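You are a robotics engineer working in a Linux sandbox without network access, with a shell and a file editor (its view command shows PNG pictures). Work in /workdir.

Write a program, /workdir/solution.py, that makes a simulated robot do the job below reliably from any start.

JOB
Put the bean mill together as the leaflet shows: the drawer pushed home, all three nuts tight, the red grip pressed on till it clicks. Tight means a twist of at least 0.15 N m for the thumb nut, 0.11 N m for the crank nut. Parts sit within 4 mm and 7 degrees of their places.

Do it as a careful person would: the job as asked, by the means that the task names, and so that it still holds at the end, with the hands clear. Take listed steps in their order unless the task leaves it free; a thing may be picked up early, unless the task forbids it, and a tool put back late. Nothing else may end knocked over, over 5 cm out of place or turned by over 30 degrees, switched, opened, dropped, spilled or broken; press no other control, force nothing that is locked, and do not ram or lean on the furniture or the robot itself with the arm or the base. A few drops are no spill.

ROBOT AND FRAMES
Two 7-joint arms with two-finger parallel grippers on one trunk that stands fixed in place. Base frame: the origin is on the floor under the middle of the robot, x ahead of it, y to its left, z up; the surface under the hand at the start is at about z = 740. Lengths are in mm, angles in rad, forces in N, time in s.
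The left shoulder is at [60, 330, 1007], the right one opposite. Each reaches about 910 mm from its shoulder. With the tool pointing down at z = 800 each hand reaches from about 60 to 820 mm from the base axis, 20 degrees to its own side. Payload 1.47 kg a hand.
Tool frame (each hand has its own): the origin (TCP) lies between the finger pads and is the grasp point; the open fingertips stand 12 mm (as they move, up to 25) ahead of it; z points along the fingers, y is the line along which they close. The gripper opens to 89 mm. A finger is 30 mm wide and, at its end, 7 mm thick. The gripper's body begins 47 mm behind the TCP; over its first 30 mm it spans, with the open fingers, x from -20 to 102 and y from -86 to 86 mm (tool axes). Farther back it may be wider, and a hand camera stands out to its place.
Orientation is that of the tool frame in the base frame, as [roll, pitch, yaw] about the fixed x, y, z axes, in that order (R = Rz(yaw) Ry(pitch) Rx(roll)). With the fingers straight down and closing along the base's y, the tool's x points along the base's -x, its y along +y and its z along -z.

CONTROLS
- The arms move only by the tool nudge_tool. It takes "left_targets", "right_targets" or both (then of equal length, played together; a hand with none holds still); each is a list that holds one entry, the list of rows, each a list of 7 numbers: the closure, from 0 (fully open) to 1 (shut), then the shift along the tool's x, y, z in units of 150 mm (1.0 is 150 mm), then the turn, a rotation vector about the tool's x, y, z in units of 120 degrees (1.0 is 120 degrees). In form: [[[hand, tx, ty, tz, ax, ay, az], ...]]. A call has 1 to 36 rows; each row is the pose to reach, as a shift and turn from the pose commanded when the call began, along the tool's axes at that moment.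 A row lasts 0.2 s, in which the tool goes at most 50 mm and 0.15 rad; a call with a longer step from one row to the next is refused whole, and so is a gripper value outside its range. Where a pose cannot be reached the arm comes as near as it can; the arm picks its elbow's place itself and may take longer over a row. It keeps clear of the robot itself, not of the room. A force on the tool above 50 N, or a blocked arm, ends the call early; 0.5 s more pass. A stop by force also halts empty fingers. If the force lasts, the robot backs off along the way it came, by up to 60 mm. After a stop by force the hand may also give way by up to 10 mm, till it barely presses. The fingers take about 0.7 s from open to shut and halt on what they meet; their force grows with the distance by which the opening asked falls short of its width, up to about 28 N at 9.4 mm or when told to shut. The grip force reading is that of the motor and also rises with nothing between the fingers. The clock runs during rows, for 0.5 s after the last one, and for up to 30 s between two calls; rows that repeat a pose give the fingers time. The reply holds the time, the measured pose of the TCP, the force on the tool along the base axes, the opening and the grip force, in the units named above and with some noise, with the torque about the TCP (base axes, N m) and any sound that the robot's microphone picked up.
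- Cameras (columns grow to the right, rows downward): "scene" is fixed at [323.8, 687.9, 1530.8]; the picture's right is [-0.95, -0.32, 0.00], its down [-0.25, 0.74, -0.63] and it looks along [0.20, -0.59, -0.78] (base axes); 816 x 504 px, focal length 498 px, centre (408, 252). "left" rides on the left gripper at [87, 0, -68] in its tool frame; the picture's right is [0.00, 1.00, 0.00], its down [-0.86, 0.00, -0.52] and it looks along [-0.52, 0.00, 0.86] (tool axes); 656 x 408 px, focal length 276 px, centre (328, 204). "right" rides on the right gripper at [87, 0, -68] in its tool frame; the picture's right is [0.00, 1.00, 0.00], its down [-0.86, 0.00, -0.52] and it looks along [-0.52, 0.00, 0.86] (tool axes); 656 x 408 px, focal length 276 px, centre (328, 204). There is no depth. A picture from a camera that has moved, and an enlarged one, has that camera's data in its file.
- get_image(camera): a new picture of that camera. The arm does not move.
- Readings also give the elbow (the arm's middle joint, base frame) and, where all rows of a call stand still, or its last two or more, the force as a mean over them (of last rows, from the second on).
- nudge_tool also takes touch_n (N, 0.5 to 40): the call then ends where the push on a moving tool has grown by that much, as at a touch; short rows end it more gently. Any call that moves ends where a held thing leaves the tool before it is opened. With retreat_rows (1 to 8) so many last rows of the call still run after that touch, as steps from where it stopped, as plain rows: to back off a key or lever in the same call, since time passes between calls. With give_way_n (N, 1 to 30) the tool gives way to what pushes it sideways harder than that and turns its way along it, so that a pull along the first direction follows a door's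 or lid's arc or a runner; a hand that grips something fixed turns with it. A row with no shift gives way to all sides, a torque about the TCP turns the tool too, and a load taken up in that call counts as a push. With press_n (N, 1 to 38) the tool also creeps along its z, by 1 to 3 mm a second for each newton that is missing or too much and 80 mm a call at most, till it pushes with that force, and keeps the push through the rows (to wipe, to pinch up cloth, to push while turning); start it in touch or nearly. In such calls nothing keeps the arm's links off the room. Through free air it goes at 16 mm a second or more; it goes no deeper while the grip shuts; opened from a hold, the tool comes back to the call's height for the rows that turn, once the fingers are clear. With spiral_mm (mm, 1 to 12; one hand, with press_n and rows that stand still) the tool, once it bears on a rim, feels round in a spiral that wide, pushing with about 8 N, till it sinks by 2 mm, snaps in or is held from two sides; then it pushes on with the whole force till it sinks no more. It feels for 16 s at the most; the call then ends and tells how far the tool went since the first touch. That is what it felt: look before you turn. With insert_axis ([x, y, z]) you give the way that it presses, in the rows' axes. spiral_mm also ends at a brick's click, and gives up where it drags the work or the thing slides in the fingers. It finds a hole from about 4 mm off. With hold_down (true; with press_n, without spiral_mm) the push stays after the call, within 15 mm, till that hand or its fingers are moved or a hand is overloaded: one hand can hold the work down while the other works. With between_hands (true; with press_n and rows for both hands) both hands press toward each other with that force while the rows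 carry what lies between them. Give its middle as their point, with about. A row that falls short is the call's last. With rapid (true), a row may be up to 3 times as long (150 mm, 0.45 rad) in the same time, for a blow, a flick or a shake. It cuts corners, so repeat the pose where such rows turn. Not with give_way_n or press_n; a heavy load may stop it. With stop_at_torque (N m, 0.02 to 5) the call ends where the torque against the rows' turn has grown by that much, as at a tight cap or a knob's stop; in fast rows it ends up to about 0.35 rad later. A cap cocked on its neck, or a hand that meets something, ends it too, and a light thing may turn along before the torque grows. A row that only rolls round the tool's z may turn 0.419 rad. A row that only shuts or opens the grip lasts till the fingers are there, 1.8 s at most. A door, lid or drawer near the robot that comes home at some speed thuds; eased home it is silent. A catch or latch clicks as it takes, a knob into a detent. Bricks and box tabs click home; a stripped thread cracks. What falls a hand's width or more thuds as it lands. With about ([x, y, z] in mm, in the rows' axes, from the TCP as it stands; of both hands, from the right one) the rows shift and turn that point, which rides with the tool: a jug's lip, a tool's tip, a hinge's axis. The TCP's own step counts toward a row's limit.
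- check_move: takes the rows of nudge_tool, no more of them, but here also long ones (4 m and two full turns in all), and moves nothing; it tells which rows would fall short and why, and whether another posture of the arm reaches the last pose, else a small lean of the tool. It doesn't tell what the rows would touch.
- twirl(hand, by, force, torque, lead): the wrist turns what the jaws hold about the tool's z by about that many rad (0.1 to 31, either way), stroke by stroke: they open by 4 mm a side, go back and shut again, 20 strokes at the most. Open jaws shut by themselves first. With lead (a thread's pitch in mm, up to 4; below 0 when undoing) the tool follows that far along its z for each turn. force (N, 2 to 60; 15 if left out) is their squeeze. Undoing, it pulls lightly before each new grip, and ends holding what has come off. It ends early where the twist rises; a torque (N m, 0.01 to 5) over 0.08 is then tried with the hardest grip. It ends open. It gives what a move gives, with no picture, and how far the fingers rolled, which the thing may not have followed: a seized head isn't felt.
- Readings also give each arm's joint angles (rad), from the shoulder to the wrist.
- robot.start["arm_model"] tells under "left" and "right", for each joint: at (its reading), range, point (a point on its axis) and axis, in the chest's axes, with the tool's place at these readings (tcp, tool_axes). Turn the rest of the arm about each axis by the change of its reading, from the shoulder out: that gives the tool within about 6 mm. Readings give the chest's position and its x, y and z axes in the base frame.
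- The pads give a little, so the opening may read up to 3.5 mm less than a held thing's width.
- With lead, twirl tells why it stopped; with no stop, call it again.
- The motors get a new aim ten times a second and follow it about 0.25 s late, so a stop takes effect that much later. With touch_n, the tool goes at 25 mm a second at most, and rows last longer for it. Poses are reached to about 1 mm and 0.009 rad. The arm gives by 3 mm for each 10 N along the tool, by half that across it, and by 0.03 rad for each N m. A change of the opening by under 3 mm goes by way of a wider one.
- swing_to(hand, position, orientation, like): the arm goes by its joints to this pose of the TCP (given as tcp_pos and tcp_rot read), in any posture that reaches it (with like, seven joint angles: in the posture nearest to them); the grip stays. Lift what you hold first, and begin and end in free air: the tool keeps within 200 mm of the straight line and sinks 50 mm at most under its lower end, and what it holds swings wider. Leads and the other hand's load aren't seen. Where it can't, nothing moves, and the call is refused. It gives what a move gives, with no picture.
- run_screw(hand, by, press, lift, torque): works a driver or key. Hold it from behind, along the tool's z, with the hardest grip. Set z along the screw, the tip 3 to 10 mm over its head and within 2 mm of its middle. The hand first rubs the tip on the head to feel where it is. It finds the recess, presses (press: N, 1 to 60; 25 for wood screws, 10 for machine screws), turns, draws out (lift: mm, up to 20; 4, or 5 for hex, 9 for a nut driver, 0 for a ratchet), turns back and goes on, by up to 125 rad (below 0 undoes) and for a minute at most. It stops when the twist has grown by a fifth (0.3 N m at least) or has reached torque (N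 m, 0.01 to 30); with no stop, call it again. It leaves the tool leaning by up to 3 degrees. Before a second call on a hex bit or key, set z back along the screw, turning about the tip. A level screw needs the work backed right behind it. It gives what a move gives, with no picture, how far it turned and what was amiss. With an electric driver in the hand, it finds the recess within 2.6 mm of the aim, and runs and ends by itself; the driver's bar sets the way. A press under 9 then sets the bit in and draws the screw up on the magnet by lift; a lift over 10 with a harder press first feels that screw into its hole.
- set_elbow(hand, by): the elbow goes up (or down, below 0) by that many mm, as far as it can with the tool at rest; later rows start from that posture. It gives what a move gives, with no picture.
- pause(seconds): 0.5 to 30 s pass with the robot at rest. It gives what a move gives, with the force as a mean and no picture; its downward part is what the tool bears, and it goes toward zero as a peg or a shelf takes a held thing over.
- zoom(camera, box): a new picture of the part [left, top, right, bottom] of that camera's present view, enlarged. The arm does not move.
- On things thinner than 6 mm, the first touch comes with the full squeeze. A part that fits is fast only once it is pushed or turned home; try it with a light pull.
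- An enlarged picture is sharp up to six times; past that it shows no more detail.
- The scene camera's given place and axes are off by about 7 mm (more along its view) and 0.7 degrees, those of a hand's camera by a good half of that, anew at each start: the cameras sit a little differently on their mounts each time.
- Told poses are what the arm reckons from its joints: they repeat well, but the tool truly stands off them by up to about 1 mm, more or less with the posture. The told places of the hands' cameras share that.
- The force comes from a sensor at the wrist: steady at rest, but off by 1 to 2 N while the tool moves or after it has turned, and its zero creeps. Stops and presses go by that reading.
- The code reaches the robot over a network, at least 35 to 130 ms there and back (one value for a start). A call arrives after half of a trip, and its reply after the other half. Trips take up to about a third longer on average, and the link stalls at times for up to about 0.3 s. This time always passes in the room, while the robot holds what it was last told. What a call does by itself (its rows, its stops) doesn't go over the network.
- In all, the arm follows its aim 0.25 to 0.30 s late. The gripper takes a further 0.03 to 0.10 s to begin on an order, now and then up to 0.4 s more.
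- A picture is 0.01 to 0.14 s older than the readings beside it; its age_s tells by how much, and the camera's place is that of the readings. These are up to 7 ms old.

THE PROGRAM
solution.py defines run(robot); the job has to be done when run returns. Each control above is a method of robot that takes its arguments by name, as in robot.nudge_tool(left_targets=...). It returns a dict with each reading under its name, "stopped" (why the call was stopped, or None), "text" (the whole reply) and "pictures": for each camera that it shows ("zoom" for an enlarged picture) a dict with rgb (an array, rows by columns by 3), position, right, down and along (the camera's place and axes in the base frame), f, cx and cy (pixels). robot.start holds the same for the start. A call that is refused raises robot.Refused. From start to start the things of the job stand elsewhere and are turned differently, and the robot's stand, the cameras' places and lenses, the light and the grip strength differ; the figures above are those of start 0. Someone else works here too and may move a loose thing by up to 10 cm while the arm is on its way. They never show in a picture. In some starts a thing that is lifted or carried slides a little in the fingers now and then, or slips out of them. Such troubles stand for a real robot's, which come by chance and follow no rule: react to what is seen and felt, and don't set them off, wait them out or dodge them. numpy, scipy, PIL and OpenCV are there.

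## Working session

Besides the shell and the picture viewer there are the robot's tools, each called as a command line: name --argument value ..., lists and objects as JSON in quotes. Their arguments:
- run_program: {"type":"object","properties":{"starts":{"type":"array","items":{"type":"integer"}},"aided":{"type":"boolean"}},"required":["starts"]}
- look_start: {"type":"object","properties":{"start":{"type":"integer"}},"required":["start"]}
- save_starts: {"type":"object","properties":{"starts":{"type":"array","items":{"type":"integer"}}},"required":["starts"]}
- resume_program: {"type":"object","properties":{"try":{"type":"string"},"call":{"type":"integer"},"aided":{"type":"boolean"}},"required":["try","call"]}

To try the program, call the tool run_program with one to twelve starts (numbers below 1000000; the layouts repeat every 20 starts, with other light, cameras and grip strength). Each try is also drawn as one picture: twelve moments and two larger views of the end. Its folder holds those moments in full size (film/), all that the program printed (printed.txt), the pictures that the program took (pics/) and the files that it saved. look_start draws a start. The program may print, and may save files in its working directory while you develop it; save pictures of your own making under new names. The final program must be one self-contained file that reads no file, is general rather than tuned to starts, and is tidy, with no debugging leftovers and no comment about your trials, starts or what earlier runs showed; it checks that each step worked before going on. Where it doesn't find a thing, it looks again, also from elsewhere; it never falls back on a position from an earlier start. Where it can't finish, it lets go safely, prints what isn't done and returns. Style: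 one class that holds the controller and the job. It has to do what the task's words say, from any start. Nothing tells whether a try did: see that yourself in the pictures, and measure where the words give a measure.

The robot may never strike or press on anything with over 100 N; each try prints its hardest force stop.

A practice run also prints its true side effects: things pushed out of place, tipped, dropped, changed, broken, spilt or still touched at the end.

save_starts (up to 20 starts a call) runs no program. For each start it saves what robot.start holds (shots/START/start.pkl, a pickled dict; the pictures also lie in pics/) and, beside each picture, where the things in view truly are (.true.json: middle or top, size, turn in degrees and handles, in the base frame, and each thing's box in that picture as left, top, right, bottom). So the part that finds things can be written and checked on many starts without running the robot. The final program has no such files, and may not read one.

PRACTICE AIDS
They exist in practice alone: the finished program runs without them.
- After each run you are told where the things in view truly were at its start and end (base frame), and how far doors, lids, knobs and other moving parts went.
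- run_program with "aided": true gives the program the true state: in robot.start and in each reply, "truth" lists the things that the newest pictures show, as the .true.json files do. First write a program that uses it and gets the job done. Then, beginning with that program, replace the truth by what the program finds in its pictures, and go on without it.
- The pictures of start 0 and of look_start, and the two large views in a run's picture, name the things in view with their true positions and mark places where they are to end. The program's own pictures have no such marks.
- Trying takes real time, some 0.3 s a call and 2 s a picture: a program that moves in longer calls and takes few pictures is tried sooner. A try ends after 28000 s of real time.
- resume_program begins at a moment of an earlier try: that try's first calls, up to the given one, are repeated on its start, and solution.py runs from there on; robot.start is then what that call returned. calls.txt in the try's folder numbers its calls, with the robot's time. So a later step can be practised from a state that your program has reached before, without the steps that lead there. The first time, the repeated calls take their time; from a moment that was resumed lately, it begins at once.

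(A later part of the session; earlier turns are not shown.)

```bash
cd /workdir; ls; wc -l src/*; cat build.sh; cat src/e_ctl*
```

```text
__pycache__
build.sh
dev
final_031.py
pics
resume.sh
runs
shots
solution.py
src
src_018
src_020
src_030
src_036
start0
   263 src/a_geom.py
   273 src/b_parts.py
   281 src/c_vision.py
    48 src/d_arm.py
   241 src/e_ctl.py
   201 src/f_find.py
   275 src/g_handle.py
   428 src/h_job.py
     4 src/z_run.py
  2014 total
#!/bin/bash
# build.sh [dev file]: without argument the final program
cd /workdir
if [ -z "$1" ]; then cat src/[a-z]_*.py > solution.py; else cat src/[a-y]_*.py dev/devtail.py "$@" > solution.py; fi
python3 -m py_compile solution.py && wc -l solution.py; date
# ------------------------------------------------------------------------------- the controller

class BeanMill:
    """Controls the robot through the job.

    A step that goes wrong raises RuntimeError; the step is then begun again from a fresh look.
    """

    def __init__(self, robot):
        start = robot.start
        chest = at(*start["chest position"])
        chest[:3, :3] = np.transpose(start["chest axes"])
        self.robot = robot
        self.state = dict(start)
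        self.arms = {hand: make_arm(start["arm_model"][hand], chest) for hand in HANDS}
        self.lenses = {hand: make_view(start["pictures"][hand]) for hand in HANDS}
        self.told_mount = {hand: inverse(self.tool(hand)) @ self.lenses[hand].camera for hand in HANDS}
        self.correction = {hand: np.eye(4) for hand in HANDS}
        self.asked = {hand: FULLY_OPEN for hand in HANDS}
        self.held = {hand: None for hand in HANDS}
        self.things = []
        self.last_seen = {}
        self.missed = {name: np.empty((0, 3)) for name in SHAPES}
        self.table = 740.0
        self.ground = None
        self.fence = np.zeros((1, 3))
        self.clicked = False

    # ---------------------------------------------------------------------- readings and moves

    def call(self, control, **arguments):
        try:
            reply = getattr(self.robot, control)(**arguments)
        except self.robot.Refused as refusal:
            raise RuntimeError(f"{control} was refused: {refusal}") from None
        self.state.update(reply)
        for sound in re.findall(r"\b(snap|click|pop)\b", reply["text"]):
            self.clicked = sound != "pop"
        for hand, load in self.held.items():
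            if load:
                load.pose = self.tool(hand) @ load.grasp
                if self.width(hand) < min(0.45 * load.hold.width - 0.8, 4):
                    self.held[hand] = None
                    self.forget(load)
                    raise RuntimeError(f"the {load.name} slipped out of the fingers")
        return reply

    def tool(self, hand):
        pose = at(*self.state[f"{hand}_tcp_pos"])
        pose[:3, :3] = Rotation.from_euler("xyz", self.state[f"{hand}_tcp_rot"]).as_matrix()
        return pose

    def width(self, hand):
        return self.state[f"{hand}_gripper_width"]

    def force(self, hand):
        return np.array(self.state[f"{hand}_wrist_force"])

    def slack(self, hand, poses):
        return postures(self.arms[hand], poses)[1]

    def play(self, hand, poses, **options):
        """One call that takes the tool through poses, a row for each."""
        now = inverse(self.tool(hand))
        closure = float(np.clip(1 - self.asked[hand] / FULLY_OPEN, 0, 1))
        rows = []
        for pose in poses:
            shift, spin = difference(np.eye(4), now @ pose)
            rows.append([closure, *(shift / 150).tolist(), *(spin / np.radians(120)).tolist()])
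        return self.call("nudge_tool", **{f"{hand}_targets": [rows]}, **options)

    def follow(self, hand, corners, step=40.0, **options):
        """Moves through poses in straight pieces, in as few calls as fit; ends at the first stop."""
        rows, last = [], self.tool(hand)
        for corner in corners:
            shift, spin = difference(last, corner)
            count = int(max(length(shift) / step, length(spin) / 0.13)) + 1
            rows += [nudged(last, shift * k / count, spin * k / count) for k in range(1, count + 1)]
            last = corner
        while True:
            turned = np.array([length(difference(self.tool(hand), row)[1]) for row in rows[:36]])
            count = np.argmax(np.r_[turned, PI] > 2.4)
            reply = self.play(hand, rows[:count], **options)
            rows = rows[count:]
            if not rows or reply["stopped"] or "out of reach" in reply["text"]:
                return reply

    def shift(self, hand, vector, step=40.0, **options):
        return self.follow(hand, [nudged(self.tool(hand), vector)], step, **options)

    def open_to(self, hand, opening, rows=1):
        self.asked[hand] = opening
        return self.play(hand, [self.tool(hand)] * rows)

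    def settle(self, hand, goal, spot=(0, 0, 0)):
        """Corrects the tool's pose until a spot that rides on it is where the goal puts it."""
        for enough in (0.3, 0.4, 0.55, 0.7):
            now = self.tool(hand)
            miss = carry(goal, spot) - carry(now, spot)
            if length(miss * (1, 1, 0.3)) < enough:
                return
            self.play(hand, [nudged(now, miss * 0.8)] * 2)

    def cloud(self, without=()):
        """Points on all that the hands must keep clear of."""
        return np.vstack([self.fence] + [points_of(thing) for thing in self.standing(without)])

    def standing(self, without=()):
        return [thing for thing in self.things if all(thing is not other for other in (*without, *self.held.values()))]

    def crossing(self, hand, start, goal):
        """The way between two tool poses, round the shoulder and within the wrist's range."""
        arm, shift = self.arms[hand], goal[:3, 3] - start[:3, 3]
        shoulder = arm.points[0, :2]
        nearest = min(280, length(start[:2, 3] - shoulder), length(goal[:2, 3] - shoulder))
        tipping = unit(np.cross(start[:3, 2], goal[:3, 2])) * lean_of(inverse(start) @ goal)
        short, ways = yaw_of(inverse(nudged(start, 0, tipping)) @ goal), []
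        for roll in (short, short - 2 * PI, short + 2 * PI):
            count = int(max(length(shift) / 28, np.hypot(roll, length(tipping)) / 0.105)) + 1
            way = [nudged(start, shift * s, tipping * s) @ at(yaw=roll * s) for s in np.linspace(0, 1, count + 1)]
            for pose in way:
                out = pose[:2, 3] - shoulder
                pose[:2, 3] = shoulder + out * max(1, nearest / length(out))
                from_ends = min(length(pose[:2, 3] - end[:2, 3]) for end in (start, goal))
                pose[2, 3] = max(pose[2, 3], self.table + min(3 * from_ends, 130))
            wrist = np.unwrap(np.r_[self.state[f"{hand}_joint angles"][6], postures(arm, way)[0][:, 6]])[1:]
            excess = wrist - np.clip(wrist, min(-2.6, wrist[0], wrist[-1]), max(2.6, wrist[0], wrist[-1]))
            way = [pose @ at(yaw=-arm.sense * angle) for pose, angle in zip(way, excess)]
            ways.append((abs(wrist[-1]) > PI, len(way), way))
        return min(ways, key=lambda entry: entry[:2])[2]

    def cleared(self, hand, poses, margins=16.0):
        """Some tool poses, each raised till the hand and its load clear everything by its margin."""
        load, cloud, result = self.held[hand], self.cloud(), []
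        tree, opening = cKDTree(cloud), max(self.width(hand), self.asked[hand])

        def gap(pose):
            points = carry(pose @ load.grasp, load.shape.cloud) if load else carry(pose, [(0, 0, 20)])
            return min(hand_gap(pose, opening, cloud, 1), tree.query(points, distance_upper_bound=30)[0].min())

        for pose, margin in zip(poses, np.broadcast_to(margins, len(poses))):
            while gap(pose) < margin and pose[2, 3] < self.table + 420:
                pose = raised(pose, 6)
            result.append(pose)
        return result

    def travel(self, hand, goal):
        """Goes to a pose in an arch over all that stands in the way."""
        way = self.crossing(hand, self.tool(hand), goal)
        numbers = np.arange(len(way))
        way = self.cleared(hand, way, np.minimum(8 * np.minimum(numbers, numbers[::-1]), 20))
        heights = maximum_filter1d([pose[2, 3] for pose in way], 3)
        arch = np.minimum(np.maximum.accumulate(heights), np.maximum.accumulate(heights[::-1])[::-1])
        way = [raised(pose, height - pose[2, 3]) for pose, height in zip(way, arch)]
        reply = self.follow(hand, [way[0], *way, way[-1], goal], 32 if self.held[hand] else 45)
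        if reply["stopped"] or length(self.tool(hand)[:3, 3] - goal[:3, 3]) > 5:
            raise RuntimeError(f"the {hand} hand did not get where it was sent")
        self.lift_elbow(hand)

    def lift_elbow(self, hand):
        """Brings the elbow back up where it has drifted to the side."""
        _, pitch, twist = self.state[f"{hand}_joint angles"][:3]
        if abs(np.sin(pitch) * np.sin(twist)) > 0.5:
            self.call("set_elbow", hand=hand, by=200)

    # --------------------------------------------------------------------------------- looking

    def camera_at(self, hand, tool):
        """The whole view that a hand's camera has from a tool pose, without a picture."""
        lens = self.lenses[hand]
        return SimpleNamespace(camera=tool @ self.told_mount[hand] @ self.correction[hand], f=lens.f,
                               centre=lens.centre, size=lens.size)

    def look(self, hand, points=None, margin=10.0):
        """Takes a picture, enlarged to some points and a margin round them."""
        if points is None:
            picture = self.call("get_image", camera=hand)["pictures"][hand]
        else:
            whole = self.camera_at(hand, self.tool(hand))
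            pixels = np.clip(project(whole, points), 0, whole.size)
            extent = np.ptp(pixels, axis=0) + 2 * margin * pixels_per_mm(whole, np.mean(points, axis=0))
            half = whole.size / 2 * np.clip((extent / whole.size).max(), 1 / 6, 1)
            middle = np.clip((pixels.min(0) + pixels.max(0)) / 2, half, whole.size - half)
            picture = self.call("zoom", camera=hand, box=np.r_[middle - half, middle + half].tolist())
            picture = picture["pictures"]["zoom"]
        view = make_view(picture, self.correction[hand])
        view.hand, view.covers = hand, [body(hand_shape(self.width(hand)), self.tool(hand)), *self.standing()]
        view.covers += [body(load.shape, load.pose) for load in self.held.values() if load]
        return view

    def calibrate(self, hand, least):
        """Finds how a camera truly sits on its mount, from where it sees the open fingers."""
        tool, fingers = self.tool(hand), finger_shape(self.width(hand))
        views = [self.look(hand, half, 12) for half in np.array_split(carry(tool, fingers.points), 2)]
        for view in views:
            view.covers = []
        camera, found = views[0].camera, []
        for roll in (-0.014, -0.007, 0, 0.007, 0.014):
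            for nearest in range(-21, 21, 7):
                poses = [moved_in(camera, tool, (0, 0, nearest + depth, 0, 0, roll)) for depth in range(7)]
                seen = search(fingers, poses, disc(14, 0.5) @ camera[:3, :3].T, views, 0.5)
                seen = fit(fingers, seen, views, (5, 5, 5, 0.01, 0.01, 0.01), 1.0)
                found.append((agreement(fingers, seen, views, 0.1), seen))
        score, seen = best_of(found)
        if score < least:
            return False
        self.correction[hand] = self.correction[hand] @ inverse(camera) @ tool @ inverse(seen) @ camera
        return True

    def rest_pose(self, hand):
        shoulder = self.arms[hand].points[0]
        side = np.sign(shoulder[1])
        return at(shoulder[0] + 290, shoulder[1] + 110 * side, self.table + 340, PI) @ DOWN

    def unfold(self):
        """Moves both hands aside and up, into the elbow-up posture that all planning assumes."""
        for hand in HANDS:
            self.shift(hand, self.rest_pose(hand)[:3, 3] - self.tool(hand)[:3, 3])
        for hand in HANDS:
            self.swing(hand, self.rest_pose(hand))

    def swing(self, hand, goal):
        self.call("swing_to", hand=hand, position=goal[:3, 3].tolist(),
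                  orientation=Rotation.from_matrix(goal[:3, :3]).as_euler("xyz").tolist(),
                  like=postures(self.arms[hand], [goal])[0][0].tolist())

    def flipped(self, hand):
        return abs(self.state[f"{hand}_joint angles"][4]) > 1.6

    def rest(self, hand):
        if length(self.tool(hand)[:3, 3] - self.rest_pose(hand)[:3, 3]) > 20:
            self.travel(hand, self.rest_pose(hand))
        if self.flipped(hand) or abs(self.state[f"{hand}_joint angles"][2]) > 1.0:
            self.swing(hand, self.rest_pose(hand))

    def make_room_for(self, hand):
        """Takes the other hand out of the way, and this one out of a posture with the wrist bent the wrong way."""
        self.rest(HANDS[hand == "left"])
        if self.flipped(hand) and not self.held[hand]:
            self.rest(hand)
```

```bash
cd /workdir; cat src/h_job* src/z_run*
```

```text
    # ------------------------------------------------------------------------------ the drawer

    def measure_stand(self, hand):
        """Measures the stand with the hand that is to work on it, since each arm errs in its own way."""
        stand = self.thing("stand")
        view = self.look(hand, points_of(stand))
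        guesses = [stand.pose @ at(yaw=angle) for angle in np.linspace(-0.045, 0.045, 7)]
        if not self.refit(stand, [view], (3, 3, 0, 0, 0, 0.02), 8, guesses):
            raise RuntimeError("the stand is not where it was")
        return view

    def peer(self, hand, near, target):
        """Carries the held part to where, around a tool pose, the camera sees most of some points past it."""
        part = self.held[hand]

        def open_view(pose):
            view = self.camera_at(hand, pose)
            seen = in_sight(target, view.camera[:3, 3], [body(part.shape, pose @ part.grasp)])
            seen &= in_frame(view, project(view, target))
            return seen.mean() + 2 * (self.slack(hand, [pose])[0] > 0) - 0.15 * (length((pose - near)[:2, 3]) > 100)

        back, side = unit(near[:3, 0] * (-1, -1, 0)), near[:3, 1]
        self.travel(hand, max(self.cleared(hand, [nudged(near, a * back + b * side) for a, b in PEERS]), key=open_view))

    def clear_drawer_way(self):
        """Sets aside the parts in front of the slot, and slides the stand off what must stay where it is."""
        stand, drawer = self.thing("stand"), self.thing("drawer")
        way = np.vstack([carry(at(0, y, 15), drawer.shape.cloud) for y in (-97, -60)])
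        way = carry(stand.pose, np.vstack([way, surface(box(-48, 48, -138, -60, 30, 75), 5)]))
        movable = [thing for thing in self.things if thing.name not in ("leaflet", "block", "spindle")]
        fixed, own = cKDTree(self.cloud(movable)), points_of(stand)[::5]

        def room(shift):
            return min(7, fixed.query(np.vstack([way, own]) + shift, distance_upper_bound=8)[0].min())

        shift = max([np.zeros(3), *sorted(disc(LEEWAY, 4) + stand.home - stand.pose[:3, 3], key=length)], key=room)
        taboo = np.vstack([way + shift, own + shift]) if shift.any() else way
        for part in self.standing([stand] if shift.any() else [stand, drawer]):
            if part.name in SEATS and part.name != "spindle" and cKDTree(taboo).query(points_of(part))[0].min() < 7:
                self.set_aside(part, part.pose[:2, 3], taboo)
        if length(shift) > 5 and not self.slide(stand, [nudged(stand.pose, shift)]):
            raise RuntimeError("no hand can slide the stand")

    def drawer_at(self, out, height=0.0):
        return self.thing("stand").pose @ SEATS["drawer"].pose @ at(0, -out, height)

    def put_in_drawer(self):
        hand, _ = self.fetch("drawer", [SEATS["drawer"].pose @ at(y=-90)], 80)
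        stand, drawer = self.thing("stand"), self.held[hand]
        self.peer(hand, self.drawer_at(90, 60) @ inverse(drawer.grasp), carry(stand.pose, stand.shape.points))
        self.measure_stand(hand)
        self.look_at_load(hand)
        self.travel(hand, self.drawer_at(90, 60) @ inverse(drawer.grasp))
        if self.carry_to(hand, [self.drawer_at(90, 55), self.drawer_at(90, 9)], 5, touch_n=5):
            raise RuntimeError("something lies in front of the slot")
        for height in (1.5, 1.5, 0, 3):
            self.look_at_load(hand)
            self.hover(hand, self.drawer_at(89, height))
            self.carry_to(hand, [self.drawer_at(42, height)], 3, touch_n=4)
            if length(drawer.pose[:2, 3] - self.drawer_at(42)[:2, 3]) < 12:
                break
            self.carry_to(hand, [self.drawer_at(89, height)], 5)
        else:
            raise RuntimeError("the drawer does not go into its slot")
        self.shift(hand, (0, 0, -4), 1, touch_n=3)
        self.let_go(hand, 45)
        drawer.fitted = True

    def push_drawer_home(self):
        """Pushes the knob with the edges of the fingers."""
        drawer = self.thing("drawer")
        ways = [at(0, -78, 11, yaw) @ DOWN @ at(z=-fingertip(6)) for yaw in (-PI / 2, PI / 2)]
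        cost, hand, pose = self.easiest(HANDS, [drawer.pose @ way for way in ways], 6, self.cloud([drawer]))
        if cost == np.inf:
            raise RuntimeError("no hand can reach the drawer's knob")
        way, out = inverse(drawer.pose) @ pose, length(drawer.pose[:2, 3] - self.drawer_at(0)[:2, 3])
        self.make_room_for(hand)
        self.asked[hand] = 6
        self.travel(hand, self.drawer_at(out + 9, 45) @ way)
        if self.follow(hand, [self.drawer_at(out + 9) @ way], 5, touch_n=6)["stopped"]:
            raise RuntimeError("the fingers met something in front of the drawer")
        self.follow(hand, [self.drawer_at(8) @ way], 4, touch_n=5)
        self.follow(hand, [self.drawer_at(-6) @ way], 1, touch_n=4)
        self.follow(hand, [self.drawer_at(12) @ way, self.drawer_at(12, 150) @ way, self.drawer_at(40, 170) @ way])
        self.open_to(hand, FULLY_OPEN)
        drawer.pose = self.drawer_at(0)
        views = [self.measure_stand(hand), self.look(hand, carry(drawer.pose, [(0, -50, 20)]), 40)]
        self.refit(drawer, views, (1, 1, 0, 0, 0, 0.005), 1, [self.drawer_at(out) for out in range(45)])
        if length(drawer.pose[:2, 3] - self.drawer_at(0)[:2, 3]) > 3:
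            raise RuntimeError("the drawer is not home")

    # -------------------------------------------------------------------------------- stacking

    def on_course(self, name, goal, height):
        """The pose of a part on its way down to a pose on the stand, at a height above that."""
        pose = raised(self.thing("stand").pose @ goal, height)
        if name == "grip":
            pose[:2, 3] = carry(self.thing("crank").pose, (CRANK_ARM, 0, 20))[:2]
        elif height >= SEATS[name].on_spindle:
            spindle = self.thing("spindle")
            pose[:2, 3] = carry(spindle.pose, (0, 0, min(pose[2, 3] - spindle.pose[2, 3], spindle.shape.height)))[:2]
            if SEATS[name].square:
                pose = pose @ at(yaw=wrapped(yaw_of(spindle.pose) - yaw_of(pose), PI / 2))
        return pose

    def measure_spindle(self, views):
        spindle = self.thing("spindle")
        braced = any(thing.name == "bridge" and thing.fitted for thing in self.things)
        leans = [turn(*tip / spindle.shape.height) for tip in disc(1.3 if braced else 9, 1.3)]
        if not self.refit(spindle, views, (0.5, 0.5, 0.5, 0.02, 0.02, 0.05), 1,
                          [upright(spindle.pose) @ lean for lean in leans], 0.15):
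            raise RuntimeError("the spindle is not seen")
        self.refit(spindle, views, (0.3, 0.3, 0.3, 0.005, 0.005, 0.1), 0.6,
                   [spindle.pose @ at(yaw=angle) for angle in np.linspace(-PI / 4, PI / 4, 19)])

    def aim(self, hand, goal):
        """Carries the held part over its place, and measures that place from two sides and then the part."""
        part, stand = self.held[hand], self.thing("stand")
        entry = SEATS[part.name].entry

        def mouth():
            return carry(self.on_course(part.name, goal, entry), surface(box(-22, 22, -22, 22, -30, 0), 50))

        top = self.on_course(part.name, goal, entry + 22) @ inverse(part.grasp)
        self.peer(hand, top, carry(self.on_course(part.name, goal, entry), disc(10, 3)))
        self.measure_stand(hand)
        views = [self.look(hand, mouth(), 4)]
        self.travel(hand, self.on_course(part.name, goal, entry + 22) @ inverse(part.grasp))
        views.append(self.look(hand, mouth(), 4))
        if part.name == "grip":
            self.measure_crank(views)
        elif entry > SEATS[part.name].on_spindle:
            self.measure_spindle(views)
        else:
            self.refit(stand, views, (1, 1, 0.5, 0, 0, 0.003))
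        self.look_at_load(hand)

    def lower(self, hand, goal):
        """Lowers the held part by touch. Where it catches, it is lifted a little and tried a little off."""
        part = self.held[hand]
        way = SEATS[part.name]
        start, end, drift = way.entry + 3.5, way.drop or -4, np.zeros(3)

        def height():
            return part.pose[2, 3] - self.on_course(part.name, goal, 0)[2, 3]

        feelers = [feeler for feeler in FEELERS if way.lever or not feeler[2]]
        for _ in range(len(feelers)):
            ahead, aside, twist = feelers[0]
            tool = self.tool(hand)
            shift = drift + unit(tool[:3, 0] * (1, 1, 0)) * ahead + tool[:3, 1] * aside
            spin = (0, 0, twist and twist / way.lever)
            levels = [start]
            while levels[-1] > end:
                wary = min(abs(levels[-1] - level) for level in (way.entry, way.on_spindle, 0)) < 5
                levels.append(max(end, levels[-1] - (1.2 if wary else 3)))
            course = [nudged(self.on_course(part.name, goal, level), shift, spin) for level in levels]
            self.hover(hand, course[0])
            free = self.force(hand)
            self.carry_to(hand, course[1:], 4, touch_n=4)
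            push = (self.force(hand) - free) * (1, 1, 0)
            if height() >= way.caught and way.spiral:
                self.play(hand, [self.tool(hand)] * 3, press_n=4, spiral_mm=way.spiral,
                          insert_axis=(-tool[2, :3]).tolist())
            if height() < way.caught:
                return
            self.shift(hand, (0, 0, 5), 3)
            if self.look_at_load(hand):
                drift = np.zeros(3)
            elif length(push) > 1.8:
                drift = drift + 0.9 * unit(push)
            else:
                feelers.pop(0)
            start = max(height(), way.caught)
        raise RuntimeError(f"the {part.name} does not go down to its place")

    def measure_height(self, hand, part, pose):
        """Measures how high above a pose a part sits; tells whether it is seen there."""
        part.pose = pose
        view, guesses = self.look(hand, points_of(part), 12), [raised(pose, z) for z in range(-2, 30)]
        least = 0.4 if part.name == "hopper" else 0.15
        return self.refit(part, [view], (0.4, 0.4, 2, 0, 0, 0.03), part.shape.radius / 22, guesses, least)

    def part_at(self, name, pose):
        """The part of a name that is known to sit at a pose on the stand, if there is one."""
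        for part in self.standing():
            x, y, z = part.pose[:3, 3] - carry(self.thing("stand").pose, pose[:3, 3])
            if part.name == name and np.hypot(x, y) < 7 and -10 < z < 3.5 and lean_of(part.pose) < 0.15:
                return part
        return None

    def put_on(self, name, pose):
        """Puts a part on the mill from above, and gives it."""
        way = SEATS[name]
        if way.square:
            pose = pose @ at(yaw=yaw_of(self.thing("spindle").pose) - yaw_of(self.thing("stand").pose))
        step = PI / 2 if way.square else SHAPES[name].symmetry or PI / 12
        goals = [pose @ at(0, 0, way.drop, angle) for angle in np.arange(0, 2 * PI - 0.01, step)]
        hand, goal = self.fetch(name, goals, way.entry - way.drop + 35)
        part, goal = self.held[hand], raised(goal, -way.drop)
        self.aim(hand, goal)
        self.clicked = False
        self.lower(hand, goal)
        if name == "grip":
            self.press_grip(hand)
        self.let_go(hand, way.entry - way.drop + 25)
        part.pose = place = self.on_course(name, goal, 0)
        if not (name == "grip" and self.clicked or self.measure_height(hand, part, place)):
            self.forget(part)
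            raise RuntimeError(f"the {name} is not seen in its place")
        if part.pose[2, 3] > place[2, 3] + 3.5:
            raise RuntimeError(f"the {name} sits too high")
        return part

    def stack(self, name, side=0.0):
        """Sees to it that a part sits on the mill, and gives it."""
        pose = at(yaw=side) @ SEATS[name].pose
        part = self.part_at(name, pose) or self.put_on(name, pose)
        part.fitted = True
        if name == "bridge":
            spindle = self.thing("spindle")
            spindle.pose = upright(spindle.pose)
        return part

    # -------------------------------------------------------------------------------- the nuts

    def twirl_grasp(self, nut, hands):
        way = HOLDS[nut.name]
        return self.easiest(hands, upright(nut.pose) @ grasps(way, 0), way.opening, self.cloud([nut]))

    def reach_for_nut(self, nut, hands):
        """Puts the open fingers of one of some hands round a nut on its thread, and gives that hand."""
        cost, hand, pose = self.twirl_grasp(nut, hands)
        if cost == np.inf:
            raise RuntimeError(f"no hand can turn the {nut.name}")
        grasp = inverse(upright(nut.pose)) @ pose
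        if len(hands) > 1:
            self.make_room_for(hand)
        self.asked[hand] = HOLDS[nut.name].opening
        self.travel(hand, raised(pose, 45))
        self.measure_stand(hand)
        self.refit(nut, [self.look(hand, points_of(nut))], (2, 2, 0, 0, 0, 0), 3)
        goal = upright(nut.pose) @ grasp
        if self.follow(hand, [raised(goal, 20), goal], 5, touch_n=6)["stopped"]:
            raise RuntimeError(f"the fingers met something on the way to the {nut.name}")
        self.settle(hand, goal, (0, 0, 20))
        return hand

    def twirl(self, hand, angle, torque):
        """Turns what is between the fingers by an angle at most; tells whether it took a torque."""
        while angle > 0.1:
            reply = self.call("twirl", hand=hand, by=min(angle, 30), lead=1, torque=torque)
            self.asked[hand] = self.width(hand)
            if "torque" in (reply["stopped"] or ""):
                return True
            angle -= max(reply["fingers rolled"], 0.5)
        return False

    def turns_left(self, nut):
        return THREAD + (nut.pose - self.thing("stand").pose @ SEATS[nut.name].pose)[2, 3]

    def leave_nut(self, hand, nut, side):
        """Lifts the hand off a nut, and checks from two opposite sides that the nut is down its thread."""
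        top, views = self.thing("stand").pose @ at(yaw=side) @ SEATS[nut.name].pose, []
        nut.pose = raised(top, -THREAD)
        self.shift(hand, (0, 0, 45), 15)
        for roll in np.copysign(1.4, self.state[f"{hand}_joint angles"][6]) * np.array([1, -1]):
            angle = np.clip((roll - self.state[f"{hand}_joint angles"][6]) * self.arms[hand].sense, -3, 3)
            self.play(hand, [self.tool(hand) @ at(yaw=angle * min(k / 10, 1)) for k in range(1, 13)])
            views.append(self.look(hand, points_of(nut), 14))
        if not self.refit(nut, views, (2, 2, 2, 0, 0, 0), 3, [raised(top, z) for z in range(-9, 4)], 0.15):
            self.forget(nut)
            raise RuntimeError(f"the {nut.name} is not seen on its thread")
        if self.turns_left(nut) > 3.5:
            raise RuntimeError(f"the {nut.name} has not gone down its thread")

    def turn_nut(self, nut, side, angle):
        hand = self.reach_for_nut(nut, HANDS)
        self.twirl(hand, angle, 1.6 * TIGHT[nut.name])
        self.leave_nut(hand, nut, side)

    def run_down_thumb_nut(self, side):
        """Stops just short of the bridge, which would tip if one nut alone bore on it."""
        nut = self.stack("thumb nut", side)
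        turns = self.turns_left(nut)
        self.turn_nut(nut, side, 2 * PI * ((turns if turns < 3.5 else THREAD) - 0.5))

    def tighten(self, name, side, hands=HANDS):
        """Aims well above the twist that counts as tight. If the fingers slip before that, a lesser one must hold."""
        nut = self.stack(name, side)
        hand = self.reach_for_nut(nut, hands)
        tight = any(self.twirl(hand, 2 * PI * turns, 1.6 * TIGHT[name]) or self.twirl(hand, 1, margin * TIGHT[name])
                    for turns, margin in ((max(self.turns_left(nut), 0) + 2, 1.25), (3, 1.15), (3, 1.05)))
        self.leave_nut(hand, nut, side)
        if not tight:
            raise RuntimeError(f"the {name} does not get tight")

    def measure_crank(self, views, turns=np.linspace(-0.06, 0.06, 7)):
        crank = self.thing("crank")
        guesses = [crank.pose @ at(yaw=angle) for angle in turns]
        if not self.refit(crank, views, (1, 1, 0.5, 0, 0, 0.03), 2, guesses, 0.15):
            raise RuntimeError("the crank is not seen")

    def tighten_crank_nut(self):
        """The crank turns with its nut, so the other hand's shut fingers stand in its way."""
        nut, stand = self.stack("crank nut"), self.thing("stand")
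        cloud = np.vstack([self.cloud(), carry(stand.pose @ at(z=188), SWEEP)])
        stops = [stand.pose @ at(yaw=side) @ at(70, 0, 178, yaw) @ DOWN @ turn(y=tilt) @ at(z=-20)
                 for side in np.arange(12) * PI / 6 for lean in (0.9, 1.2) for slant in (-0.6, 0, 0.6)
                 for yaw, tilt in ((slant, lean), (slant + PI, -lean))]
        options = []
        for hand, helper in (HANDS, HANDS[::-1]):
            away = unit(self.arms[helper].points[0] - self.arms[hand].points[0])
            cost, _, stop = self.easiest([helper], [stop for stop in stops if stop[:3, 2] @ away < -0.45], 4, cloud)
            options.append((cost + self.twirl_grasp(nut, [hand])[0], hand, helper, stop))
        cost, hand, helper, stop = min(options, key=lambda option: option[0])
        if cost == np.inf:
            raise RuntimeError("the crank can't be held while its nut is turned")
        self.make_room_for(helper)
        self.asked[helper] = 4
        self.travel(helper, stop)
        self.tighten("crank nut", 0, [hand])
        self.rest(hand)
        self.follow(helper, [self.tool(helper) @ at(z=-30), raised(self.tool(helper) @ at(z=-30), 70)], 15)
        self.rest(helper)

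    def find_crank(self):
        """Sees which way the crank points on the stand."""
        crank = self.thing("crank")
        _, hand, pose = self.twirl_grasp(self.stack("crank nut"), HANDS)
        self.make_room_for(hand)
        self.asked[hand] = FULLY_OPEN
        self.travel(hand, raised(pose, 60))
        self.measure_stand(hand)
        crank.pose = upright(crank.pose)
        self.measure_crank([self.look(hand, carry(crank.pose, arc(90, 10)))], np.arange(0, 2 * PI, 0.015))
        return wrapped(yaw_of(crank.pose) - yaw_of(self.thing("stand").pose))

    # -------------------------------------------------------------------------------- the grip

    def press_grip(self, hand):
        """Presses till the grip has clicked; where no click is heard, a light pull tells whether it is fast."""
        for force in (6, 12, 20, 28):
            self.play(hand, [self.tool(hand)] * 10, press_n=force)
            if self.clicked:
                return
        self.play(hand, [self.tool(hand)] * 10, press_n=1)
        fast = self.shift(hand, (0, 0, 5), 0.5, touch_n=3)["stopped"]
        self.shift(hand, (0, 0, -8), 1, touch_n=5)
        if not fast and not self.clicked:
            raise RuntimeError("the grip does not click on")

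    def put_on_grip(self):
        """Turns the crank by its nut till it lies along the bridge, as in the leaflet, and puts the grip on."""
        side = self.find_crank()
        for _ in range(6):
            if abs(side) > 0.07:
                self.turn_nut(self.stack("crank nut"), 0, side % (2 * PI))
                side = self.find_crank()
        self.put_on("grip", at(yaw=side) @ SEATS["grip"].pose).fitted = True

    # --------------------------------------------------------------------------------- the job

    def steps(self):
        stacked = ("bush", "ring burr", "spindle", "cone burr", "auger", "hopper", "bridge")
        return [
            ("unfold the arms", self.unfold),
            ("find the parts", self.take_stock),
            ("clear the drawer's way", self.clear_drawer_way),
            ("put in the drawer", self.put_in_drawer),
            ("push the drawer home", self.push_drawer_home),
            *((f"put on the {name}", self.stack, name) for name in stacked),
            ("put on the first thumb nut", self.stack, "thumb nut", PI),
            ("put on the second thumb nut", self.stack, "thumb nut", 0),
            ("run the first thumb nut down", self.run_down_thumb_nut, PI),
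            ("tighten the second thumb nut", self.tighten, "thumb nut", 0),
            ("tighten the first thumb nut", self.tighten, "thumb nut", PI),
            ("put on the crank", self.stack, "crank"),
            ("put on the crank nut", self.stack, "crank nut"),
            ("tighten the crank nut", self.tighten_crank_nut),
            ("press on the grip", self.put_on_grip),
        ]

    def free_hands(self):
        for hand in sorted(HANDS, key=lambda side: -self.tool(side)[2, 3]):
            if not self.held[hand] and self.asked[hand] == 0:
                self.open_to(hand, min(self.width(hand) + 10, FULLY_OPEN), 2)
            if self.tool(hand)[2, 3] < self.table + 300:
                self.follow(hand, self.cleared(hand, [raised(self.tool(hand), 10)], 8), 10)

    def recover(self):
        """Gets the hands free after a mishap, and sees what has changed where it happened."""
        hand = max(HANDS, key=lambda side: length(self.tool(side)[:3, 3] - self.rest_pose(side)[:3, 3]))
        place = self.tool(hand)[:2, 3]
        self.free_hands()
        load = self.held[hand]
        if load and load.name != "spindle":
            self.set_aside(load, load.home[:2])
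        if not self.held[hand]:
            self.look_around(place)

    def persist(self, action, *arguments):
        """Tries a step several times; tells whether it worked."""
        for attempt in range(6):
            try:
                if attempt:
                    self.recover()
                action(*arguments)
                return True
            except Exception as trouble:
                print(f"Trouble: {trouble}.")
        return False

    def withdraw(self):
        self.free_hands()
        for hand in HANDS:
            load = self.held[hand]
            if load:
                self.set_aside(load, load.pose[:2, 3])
        for hand in sorted(HANDS, key=lambda side: -self.tool(side)[2, 3]):
            self.rest(hand)

    def assemble(self):
        steps = self.steps()
        while steps and self.persist(*steps[0][1:]):
            steps.pop(0)
        self.persist(self.withdraw)
        print("Not done: " + "; ".join(step[0] for step in steps) if steps else "The bean mill is assembled.")


def run(robot):
    BeanMill(robot).assemble()
```

```bash
cd /workdir; cat src/d_arm* src/f_find*
```

```text
# ----------------------------------------------------------------------------------- kinematics

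def make_arm(model, chest):
    tool = at(*model["tcp"])
    tool[:3, :3] = Rotation.from_matrix(np.transpose(model["tool_axes"])).as_matrix()
    return SimpleNamespace(rest=np.array(model["at"]), limits=np.array(model["range"]), tool=chest @ tool,
                           points=carry(chest, model["point"]), axes=unit(np.array(model["axis"]) @ chest[:3, :3].T),
                           sense=np.sign(tool[:3, 2] @ model["axis"][6]))


def forward(arm, joints):
    """Tool poses and Jacobians for rows of joint angles."""
    poses, axes, points = np.tile(np.eye(4), (len(joints), 1, 1)), [], []
    for axis, point, angles in zip(arm.axes, arm.points, (joints - arm.rest).T):
        axes.append(poses[:, :3, :3] @ axis)
        points.append(poses[:, :3, :3] @ point + poses[:, :3, 3])
        link = np.tile(np.eye(4), (len(joints), 1, 1))
        link[:, :3, :3] = Rotation.from_rotvec(angles[:, None] * axis).as_matrix()
        link[:, :3, 3] = point - link[:, :3, :3] @ point
        poses = poses @ link
    poses, axes, points = poses @ arm.tool, np.stack(axes, 1), np.stack(points, 1)
    return poses, np.concatenate([np.cross(axes, poses[:, None, :3, 3] - points), 200 * axes], 2).swapaxes(1, 2)


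def postures(arm, poses):
    """Elbow-up joint angles for tool poses, and the slack (rad) of each: below 0 it is out of reach."""
    poses = np.asarray(poses)
    out = poses[:, :2, 3] - 200 * poses[:, :2, 2] - arm.points[0, :2]
    joints = np.tile([0, 0.2, 0, 1.9, 0, 1.0, 0], (len(poses), 1))
    joints[:, 0] = np.arctan2(out[:, 1], out[:, 0]) * arm.axes[0, 2]
    for _ in range(30):
        now, jacobians = forward(arm, joints)
        slide = poses[:, :3, 3] - now[:, :3, 3]
        error = np.c_[slide, 200 * np.cross(now[:, :3, 2], poses[:, :3, 2])]
        tipping = np.eye(3) - now[:, :3, 2, None] * now[:, None, :3, 2]
        jacobians[:, 3:] = tipping @ jacobians[:, 3:]
        jacobians[:, :, 2] = 0
        flipped = jacobians.swapaxes(1, 2)
        step = np.linalg.solve(flipped @ jacobians + 200 * np.eye(7), flipped @ error[..., None])[..., 0]
        joints += step / np.maximum(1, np.abs(step).max(1, keepdims=True) / 0.4)
    roll = np.arctan2((poses[:, :3, 0] * now[:, :3, 1]).sum(1), (poses[:, :3, 0] * now[:, :3, 0]).sum(1))
    swivel = 0.9 * np.clip(joints[:, 1] - 0.15, -0.6, 0.25)
    joints[:, 6] = wrapped(joints[:, 6] + roll * arm.sense + swivel)
    spare = np.minimum(joints - arm.limits[:, 0] - (0.2, 0.2, 0, 0.75, 0.2, 0.2, 0.45),
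                       arm.limits[:, 1] - joints - (0.2, 0.2, 0, 0.15, 0.2, 0.2, 0.45))
    return joints, np.where(length(error) < 3, spare.min(1), -1.0)


    # --------------------------------------------------------------------------------- finding

    def visit(self, hand, x, y, tilt):
        """Takes a hand's camera high above a place."""
        pose = at(x, y, self.table + 345, PI) @ DOWN @ turn(y=tilt)
        self.make_room_for(hand)
        self.asked[hand] = 0 if self.held[hand] else FULLY_OPEN
        self.travel(hand, nudged(pose, (x - (pose @ self.told_mount[hand])[0, 3], 0, 0)))

    def survey(self, offset):
        """Pictures of the whole table, from stations moved to the side by an offset."""
        views = []
        for number, (hand, y) in enumerate(LANES):
            for x, tilt, stretch in ROWS[::(-1) ** number]:
                self.visit(hand, x, y + offset, tilt)
                for side in (-1, 1):
                    corners = [(a, y + offset + side * b, self.table + 10) for a in stretch for b in (-50, 330)]
                    views.append(self.look(hand, corners, 0))
        return views

    def views_of(self, point, margin):
        """Pictures of what lies around a point, from three sides."""
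        hand, x, views = HANDS[int(point[1] < 0)], np.clip(point[0] + 40, 420, 640), []
        tilt = np.clip(0.42 + np.arctan2(point[0] - x, self.table + 420 - point[2]), 0.1, 0.6)
        for y in sorted(np.clip(point[1], -330, 330) + (-110, 0, 110), reverse=self.tool(hand)[1, 3] > point[1]):
            self.visit(hand, x, y, tilt)
            views.append(self.look(hand, [point], margin))
        return views

    def missing(self):
        names = list(INVENTORY)
        for thing in self.things:
            names.remove(thing.name)
        return names

    def add(self, name, pose):
        last = self.last_seen.get(name, pose)
        thing = SimpleNamespace(name=name, shape=SHAPES[name], pose=last, home=pose[:3, 3], fitted=False)
        self.things.insert(0, thing)
        self.relocate(thing, pose)
        return thing

    def relocate(self, thing, pose):
        """Notes a thing's new pose. The fitted parts go with the stand, and the spindle goes with its block."""
        for other in self.standing():
            stuck_in = other.name == "spindle" and length((other.pose - thing.pose)[:3, 3]) < 15
            if thing.name == "stand" and other.fitted or thing.name == "block" and stuck_in:
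                other.pose = pose @ inverse(thing.pose) @ other.pose
        thing.pose = pose

    def forget(self, thing):
        self.last_seen[thing.name] = thing.pose
        self.things = [other for other in self.things if other is not thing]

    def stands(self, pose):
        return lean_of(pose) < 0.08 and abs(pose[2, 3] - self.table) < 5

    def grounded(self, name, pose):
        """A measured pose, put right on the table if it is close to that."""
        gap = carry(pose, SHAPES[name].cloud)[:, 2].min() - self.table
        if abs(gap) > 4 or name == "spindle" and lean_of(pose) < TUMBLED:
            return pose
        if lean_of(pose) < 0.04 + 3 / SHAPES[name].radius:
            return at(*carry(pose, (0, 0, SHAPES[name].height / 2))[:2], self.table, yaw_of(pose))
        return raised(pose, -gap)

    def spots(self, step, ledges):
        """A grid of places on the free table and, if asked, on the ledges above it."""
        grid = np.mgrid[150:1000:step, -500:600:step, self.table:self.table + 1].reshape(3, -1).T
        grid = grid[cKDTree(self.cloud()[:, :2]).query(grid[:, :2], distance_upper_bound=9)[0] > 8]
        return np.vstack([grid] + [carry(thing.pose, np.unique(surface(ledge, step), axis=0))
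                                   for thing in self.things for ledge in LEDGES.get(thing.name, ()) if ledges])

    def mask(self, things, views):
        """Wipes known things out of some views. Of those on which a part may lie, only the edges go."""
        for thing in things:
            for view in views:
                blank(thing, view, not (thing.fitted or thing.name in LEDGES or thing.name == "spindle"))

    def recognise(self, views):
        """Finds the things as they are laid out, upright on the table, the most striking first."""
        for name in self.missing():
            form = SHAPES[name]
            if name == "spindle":
                holes = [raised(thing.pose, 4) for thing in self.things if thing.name == "block"]
                score, pose = (1, holes[0]) if holes else (0, None)
            else:
                score, pose = sightings(form, views, self.spots(1.7 * form.blur, False), form.blur)[0]
            if score > 0.25:
                self.mask([self.add(name, pose)], views)

    def distrust(self, name, pose):
        """What a sighting loses because the thing has been reached for in vain at that place."""
        return 0.08 * (length(self.missed[name] - carry(pose, SHAPES[name].middle)) < 15).sum()

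    def clues(self, name, views, spots, count):
        """Poses in which a lost thing may rest on some spots, or below where it was last seen; the best first."""
        form, last = SHAPES[name], self.last_seen.get(name)
        attitudes = (UPRIGHT, SIDES[name], DOWN) if name in SIDES else (UPRIGHT,)
        found = [entry for attitude in ((SIDES[name],) if name == "spindle" else attitudes)
                 for entry in sightings(form, views, spots, form.blur, attitude, count)]
        above = [raised(thing.pose, 4) for thing in self.things if (name, thing.name) == ("spindle", "block")]
        for pose in above + [last] * (last is not None):
            falls = [raised(pose, -depth) for depth in np.arange(-3, pose[2, 3] - self.table + 3, 3)]
            pose = search(form, falls or [pose], disc(8, 1), views, form.blur / 2)
            found.append((merit(form, pose, views, form.blur / 2) + 0.08, pose))
        found = [(score - self.distrust(name, pose) - (last is not None and length((pose - last)[:2, 3]) / 1200), pose)
                 for score, pose in found if score > 0.1]
        return [pose for _, pose in sorted(found, key=lambda entry: -entry[0])]

    def examine(self, name, guess):
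        """Score and pose of a thing near a guess, from a closer look."""
        form = SHAPES[name]
        middle, base = carry(guess, form.middle), carry(guess, form.cloud)[:, 2].min()
        views = self.views_of(middle, form.radius + 25)
        for view in views:
            view.covers.append(body(form, guess))
        self.mask(self.standing(), views)
        guesses = self.clues(name, views, disc(16, 1.7 * form.blur) + (*middle[:2], base), 1)
        guesses = [pose for pose in guesses if length(carry(pose, form.middle) - middle) < 50][:7]
        score, pose = best_of([pin_down(form, pose, views, self.table) for pose in (guess, *guesses)])
        last = self.last_seen.get(name)
        fell_straight = last is not None and lean_of(pose) < 0.15 and length((pose - last)[:2, 3]) < 10
        return score + 0.09 * fell_straight - self.distrust(name, pose), pose

    def find_lost(self, views):
        """Looks for the missing things in some views, however they may lie, and examines what might be them."""
        self.mask(self.standing(), views)
        for name in self.missing():
            form, tried, found = SHAPES[name], [], [(0, None)]
            for guess in self.clues(name, views, self.spots(1.7 * form.blur, True), 6):
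                middle = carry(guess, form.middle)
                if len(tried) < 4 and best_of(found)[0] < 0.35 and all(length(middle - other) > 15 for other in tried):
                    tried.append(middle)
                    found.append(self.examine(name, guess))
            score, pose = best_of(found)
            if score > 0.28:
                self.mask([self.add(name, self.grounded(name, pose))], views)

    def take_stock(self):
        """Calibrates the cameras, finds the things, and notes how far the table is known to be there and free."""
        for hand, y in LANES[::-2]:
            for x, tilt, least in ((560, 0.55, 0.55), (420, 0.1, 0.5), (480, 0.35, 0.35)):
                self.visit(hand, x, y, tilt)
                if self.calibrate(hand, least):
                    break
            else:
                raise RuntimeError(f"the {hand} camera could not be calibrated")
        self.things = []
        self.recognise(self.survey(0))
        for offset in (-60, 60):
            if self.missing():
                self.find_lost(self.survey(offset))
        self.thing("stand")
        points = np.vstack([points_of(thing) for thing in self.things])
        self.ground = ConvexHull(points[points[:, 2] < self.table + 3, :2]).equations
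        far, left = points[:, :2].max(0)
        walls = (box(far + 20, far + 20, -700, 700, 0, 400), box(200, far, left + 60, left + 260, 55, 55))
        self.fence = np.vstack([surface(wall, 14) for wall in walls]) + (0, 0, self.table)

    def thing(self, name, fitted=None):
        """A thing by its name, if asked a fitted or a loose one. One that is lost is looked for."""
        for offset in (30, -60, None):
            for thing in self.things:
                if thing.name == name and fitted in (None, thing.fitted):
                    return thing
            if offset is not None:
                self.find_lost(self.survey(offset))
        raise RuntimeError(f"no {name} is to be found")

    def look_around(self, place):
        """Checks the loose things around a place, and finds those again that have moved."""
        views = self.views_of((*place, self.table + 10), 160)
        for thing in self.standing():
            held_fast = thing.fitted or thing.name in ("leaflet", "spindle") and lean_of(thing.pose) < TUMBLED
            if not held_fast and length(thing.pose[:2, 3] - place) < 140:
                shown = sum(len(edges[0]) for _, edges in sighted(thing.shape, thing.pose, views))
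                if not self.refit(thing, views, (3, 3, 0, 0, 0, 0.05), 6, least=0.28):
                    if shown > len(thing.shape.points) / 2:
                        self.forget(thing)
        for view in views:
            del view.covers[1:]
        self.find_lost(views)

    def refit(self, thing, views, freedom, radius=0.0, guesses=None, least=0.22):
        """Measures a thing anew and tells whether it is there.

        It is taken to be close to its old pose, unless it is seen clearly better at one of some guesses,
        each shifted by up to a radius.
        """
        form = thing.shape
        poses = [fit(form, thing.pose, views, freedom, 1.0)]
        if radius or guesses:
            guess = search(form, guesses or [thing.pose], disc(radius, 0.6), views, 0.5)
            poses.append(fit(form, guess, views, freedom, 0.8))
        scores = [agreement(form, pose, views) - 0.015 * number for number, pose in enumerate(poses)]
        if max(scores) < least:
            return False
        self.relocate(thing, poses[np.argmax(scores)])
        return True
```

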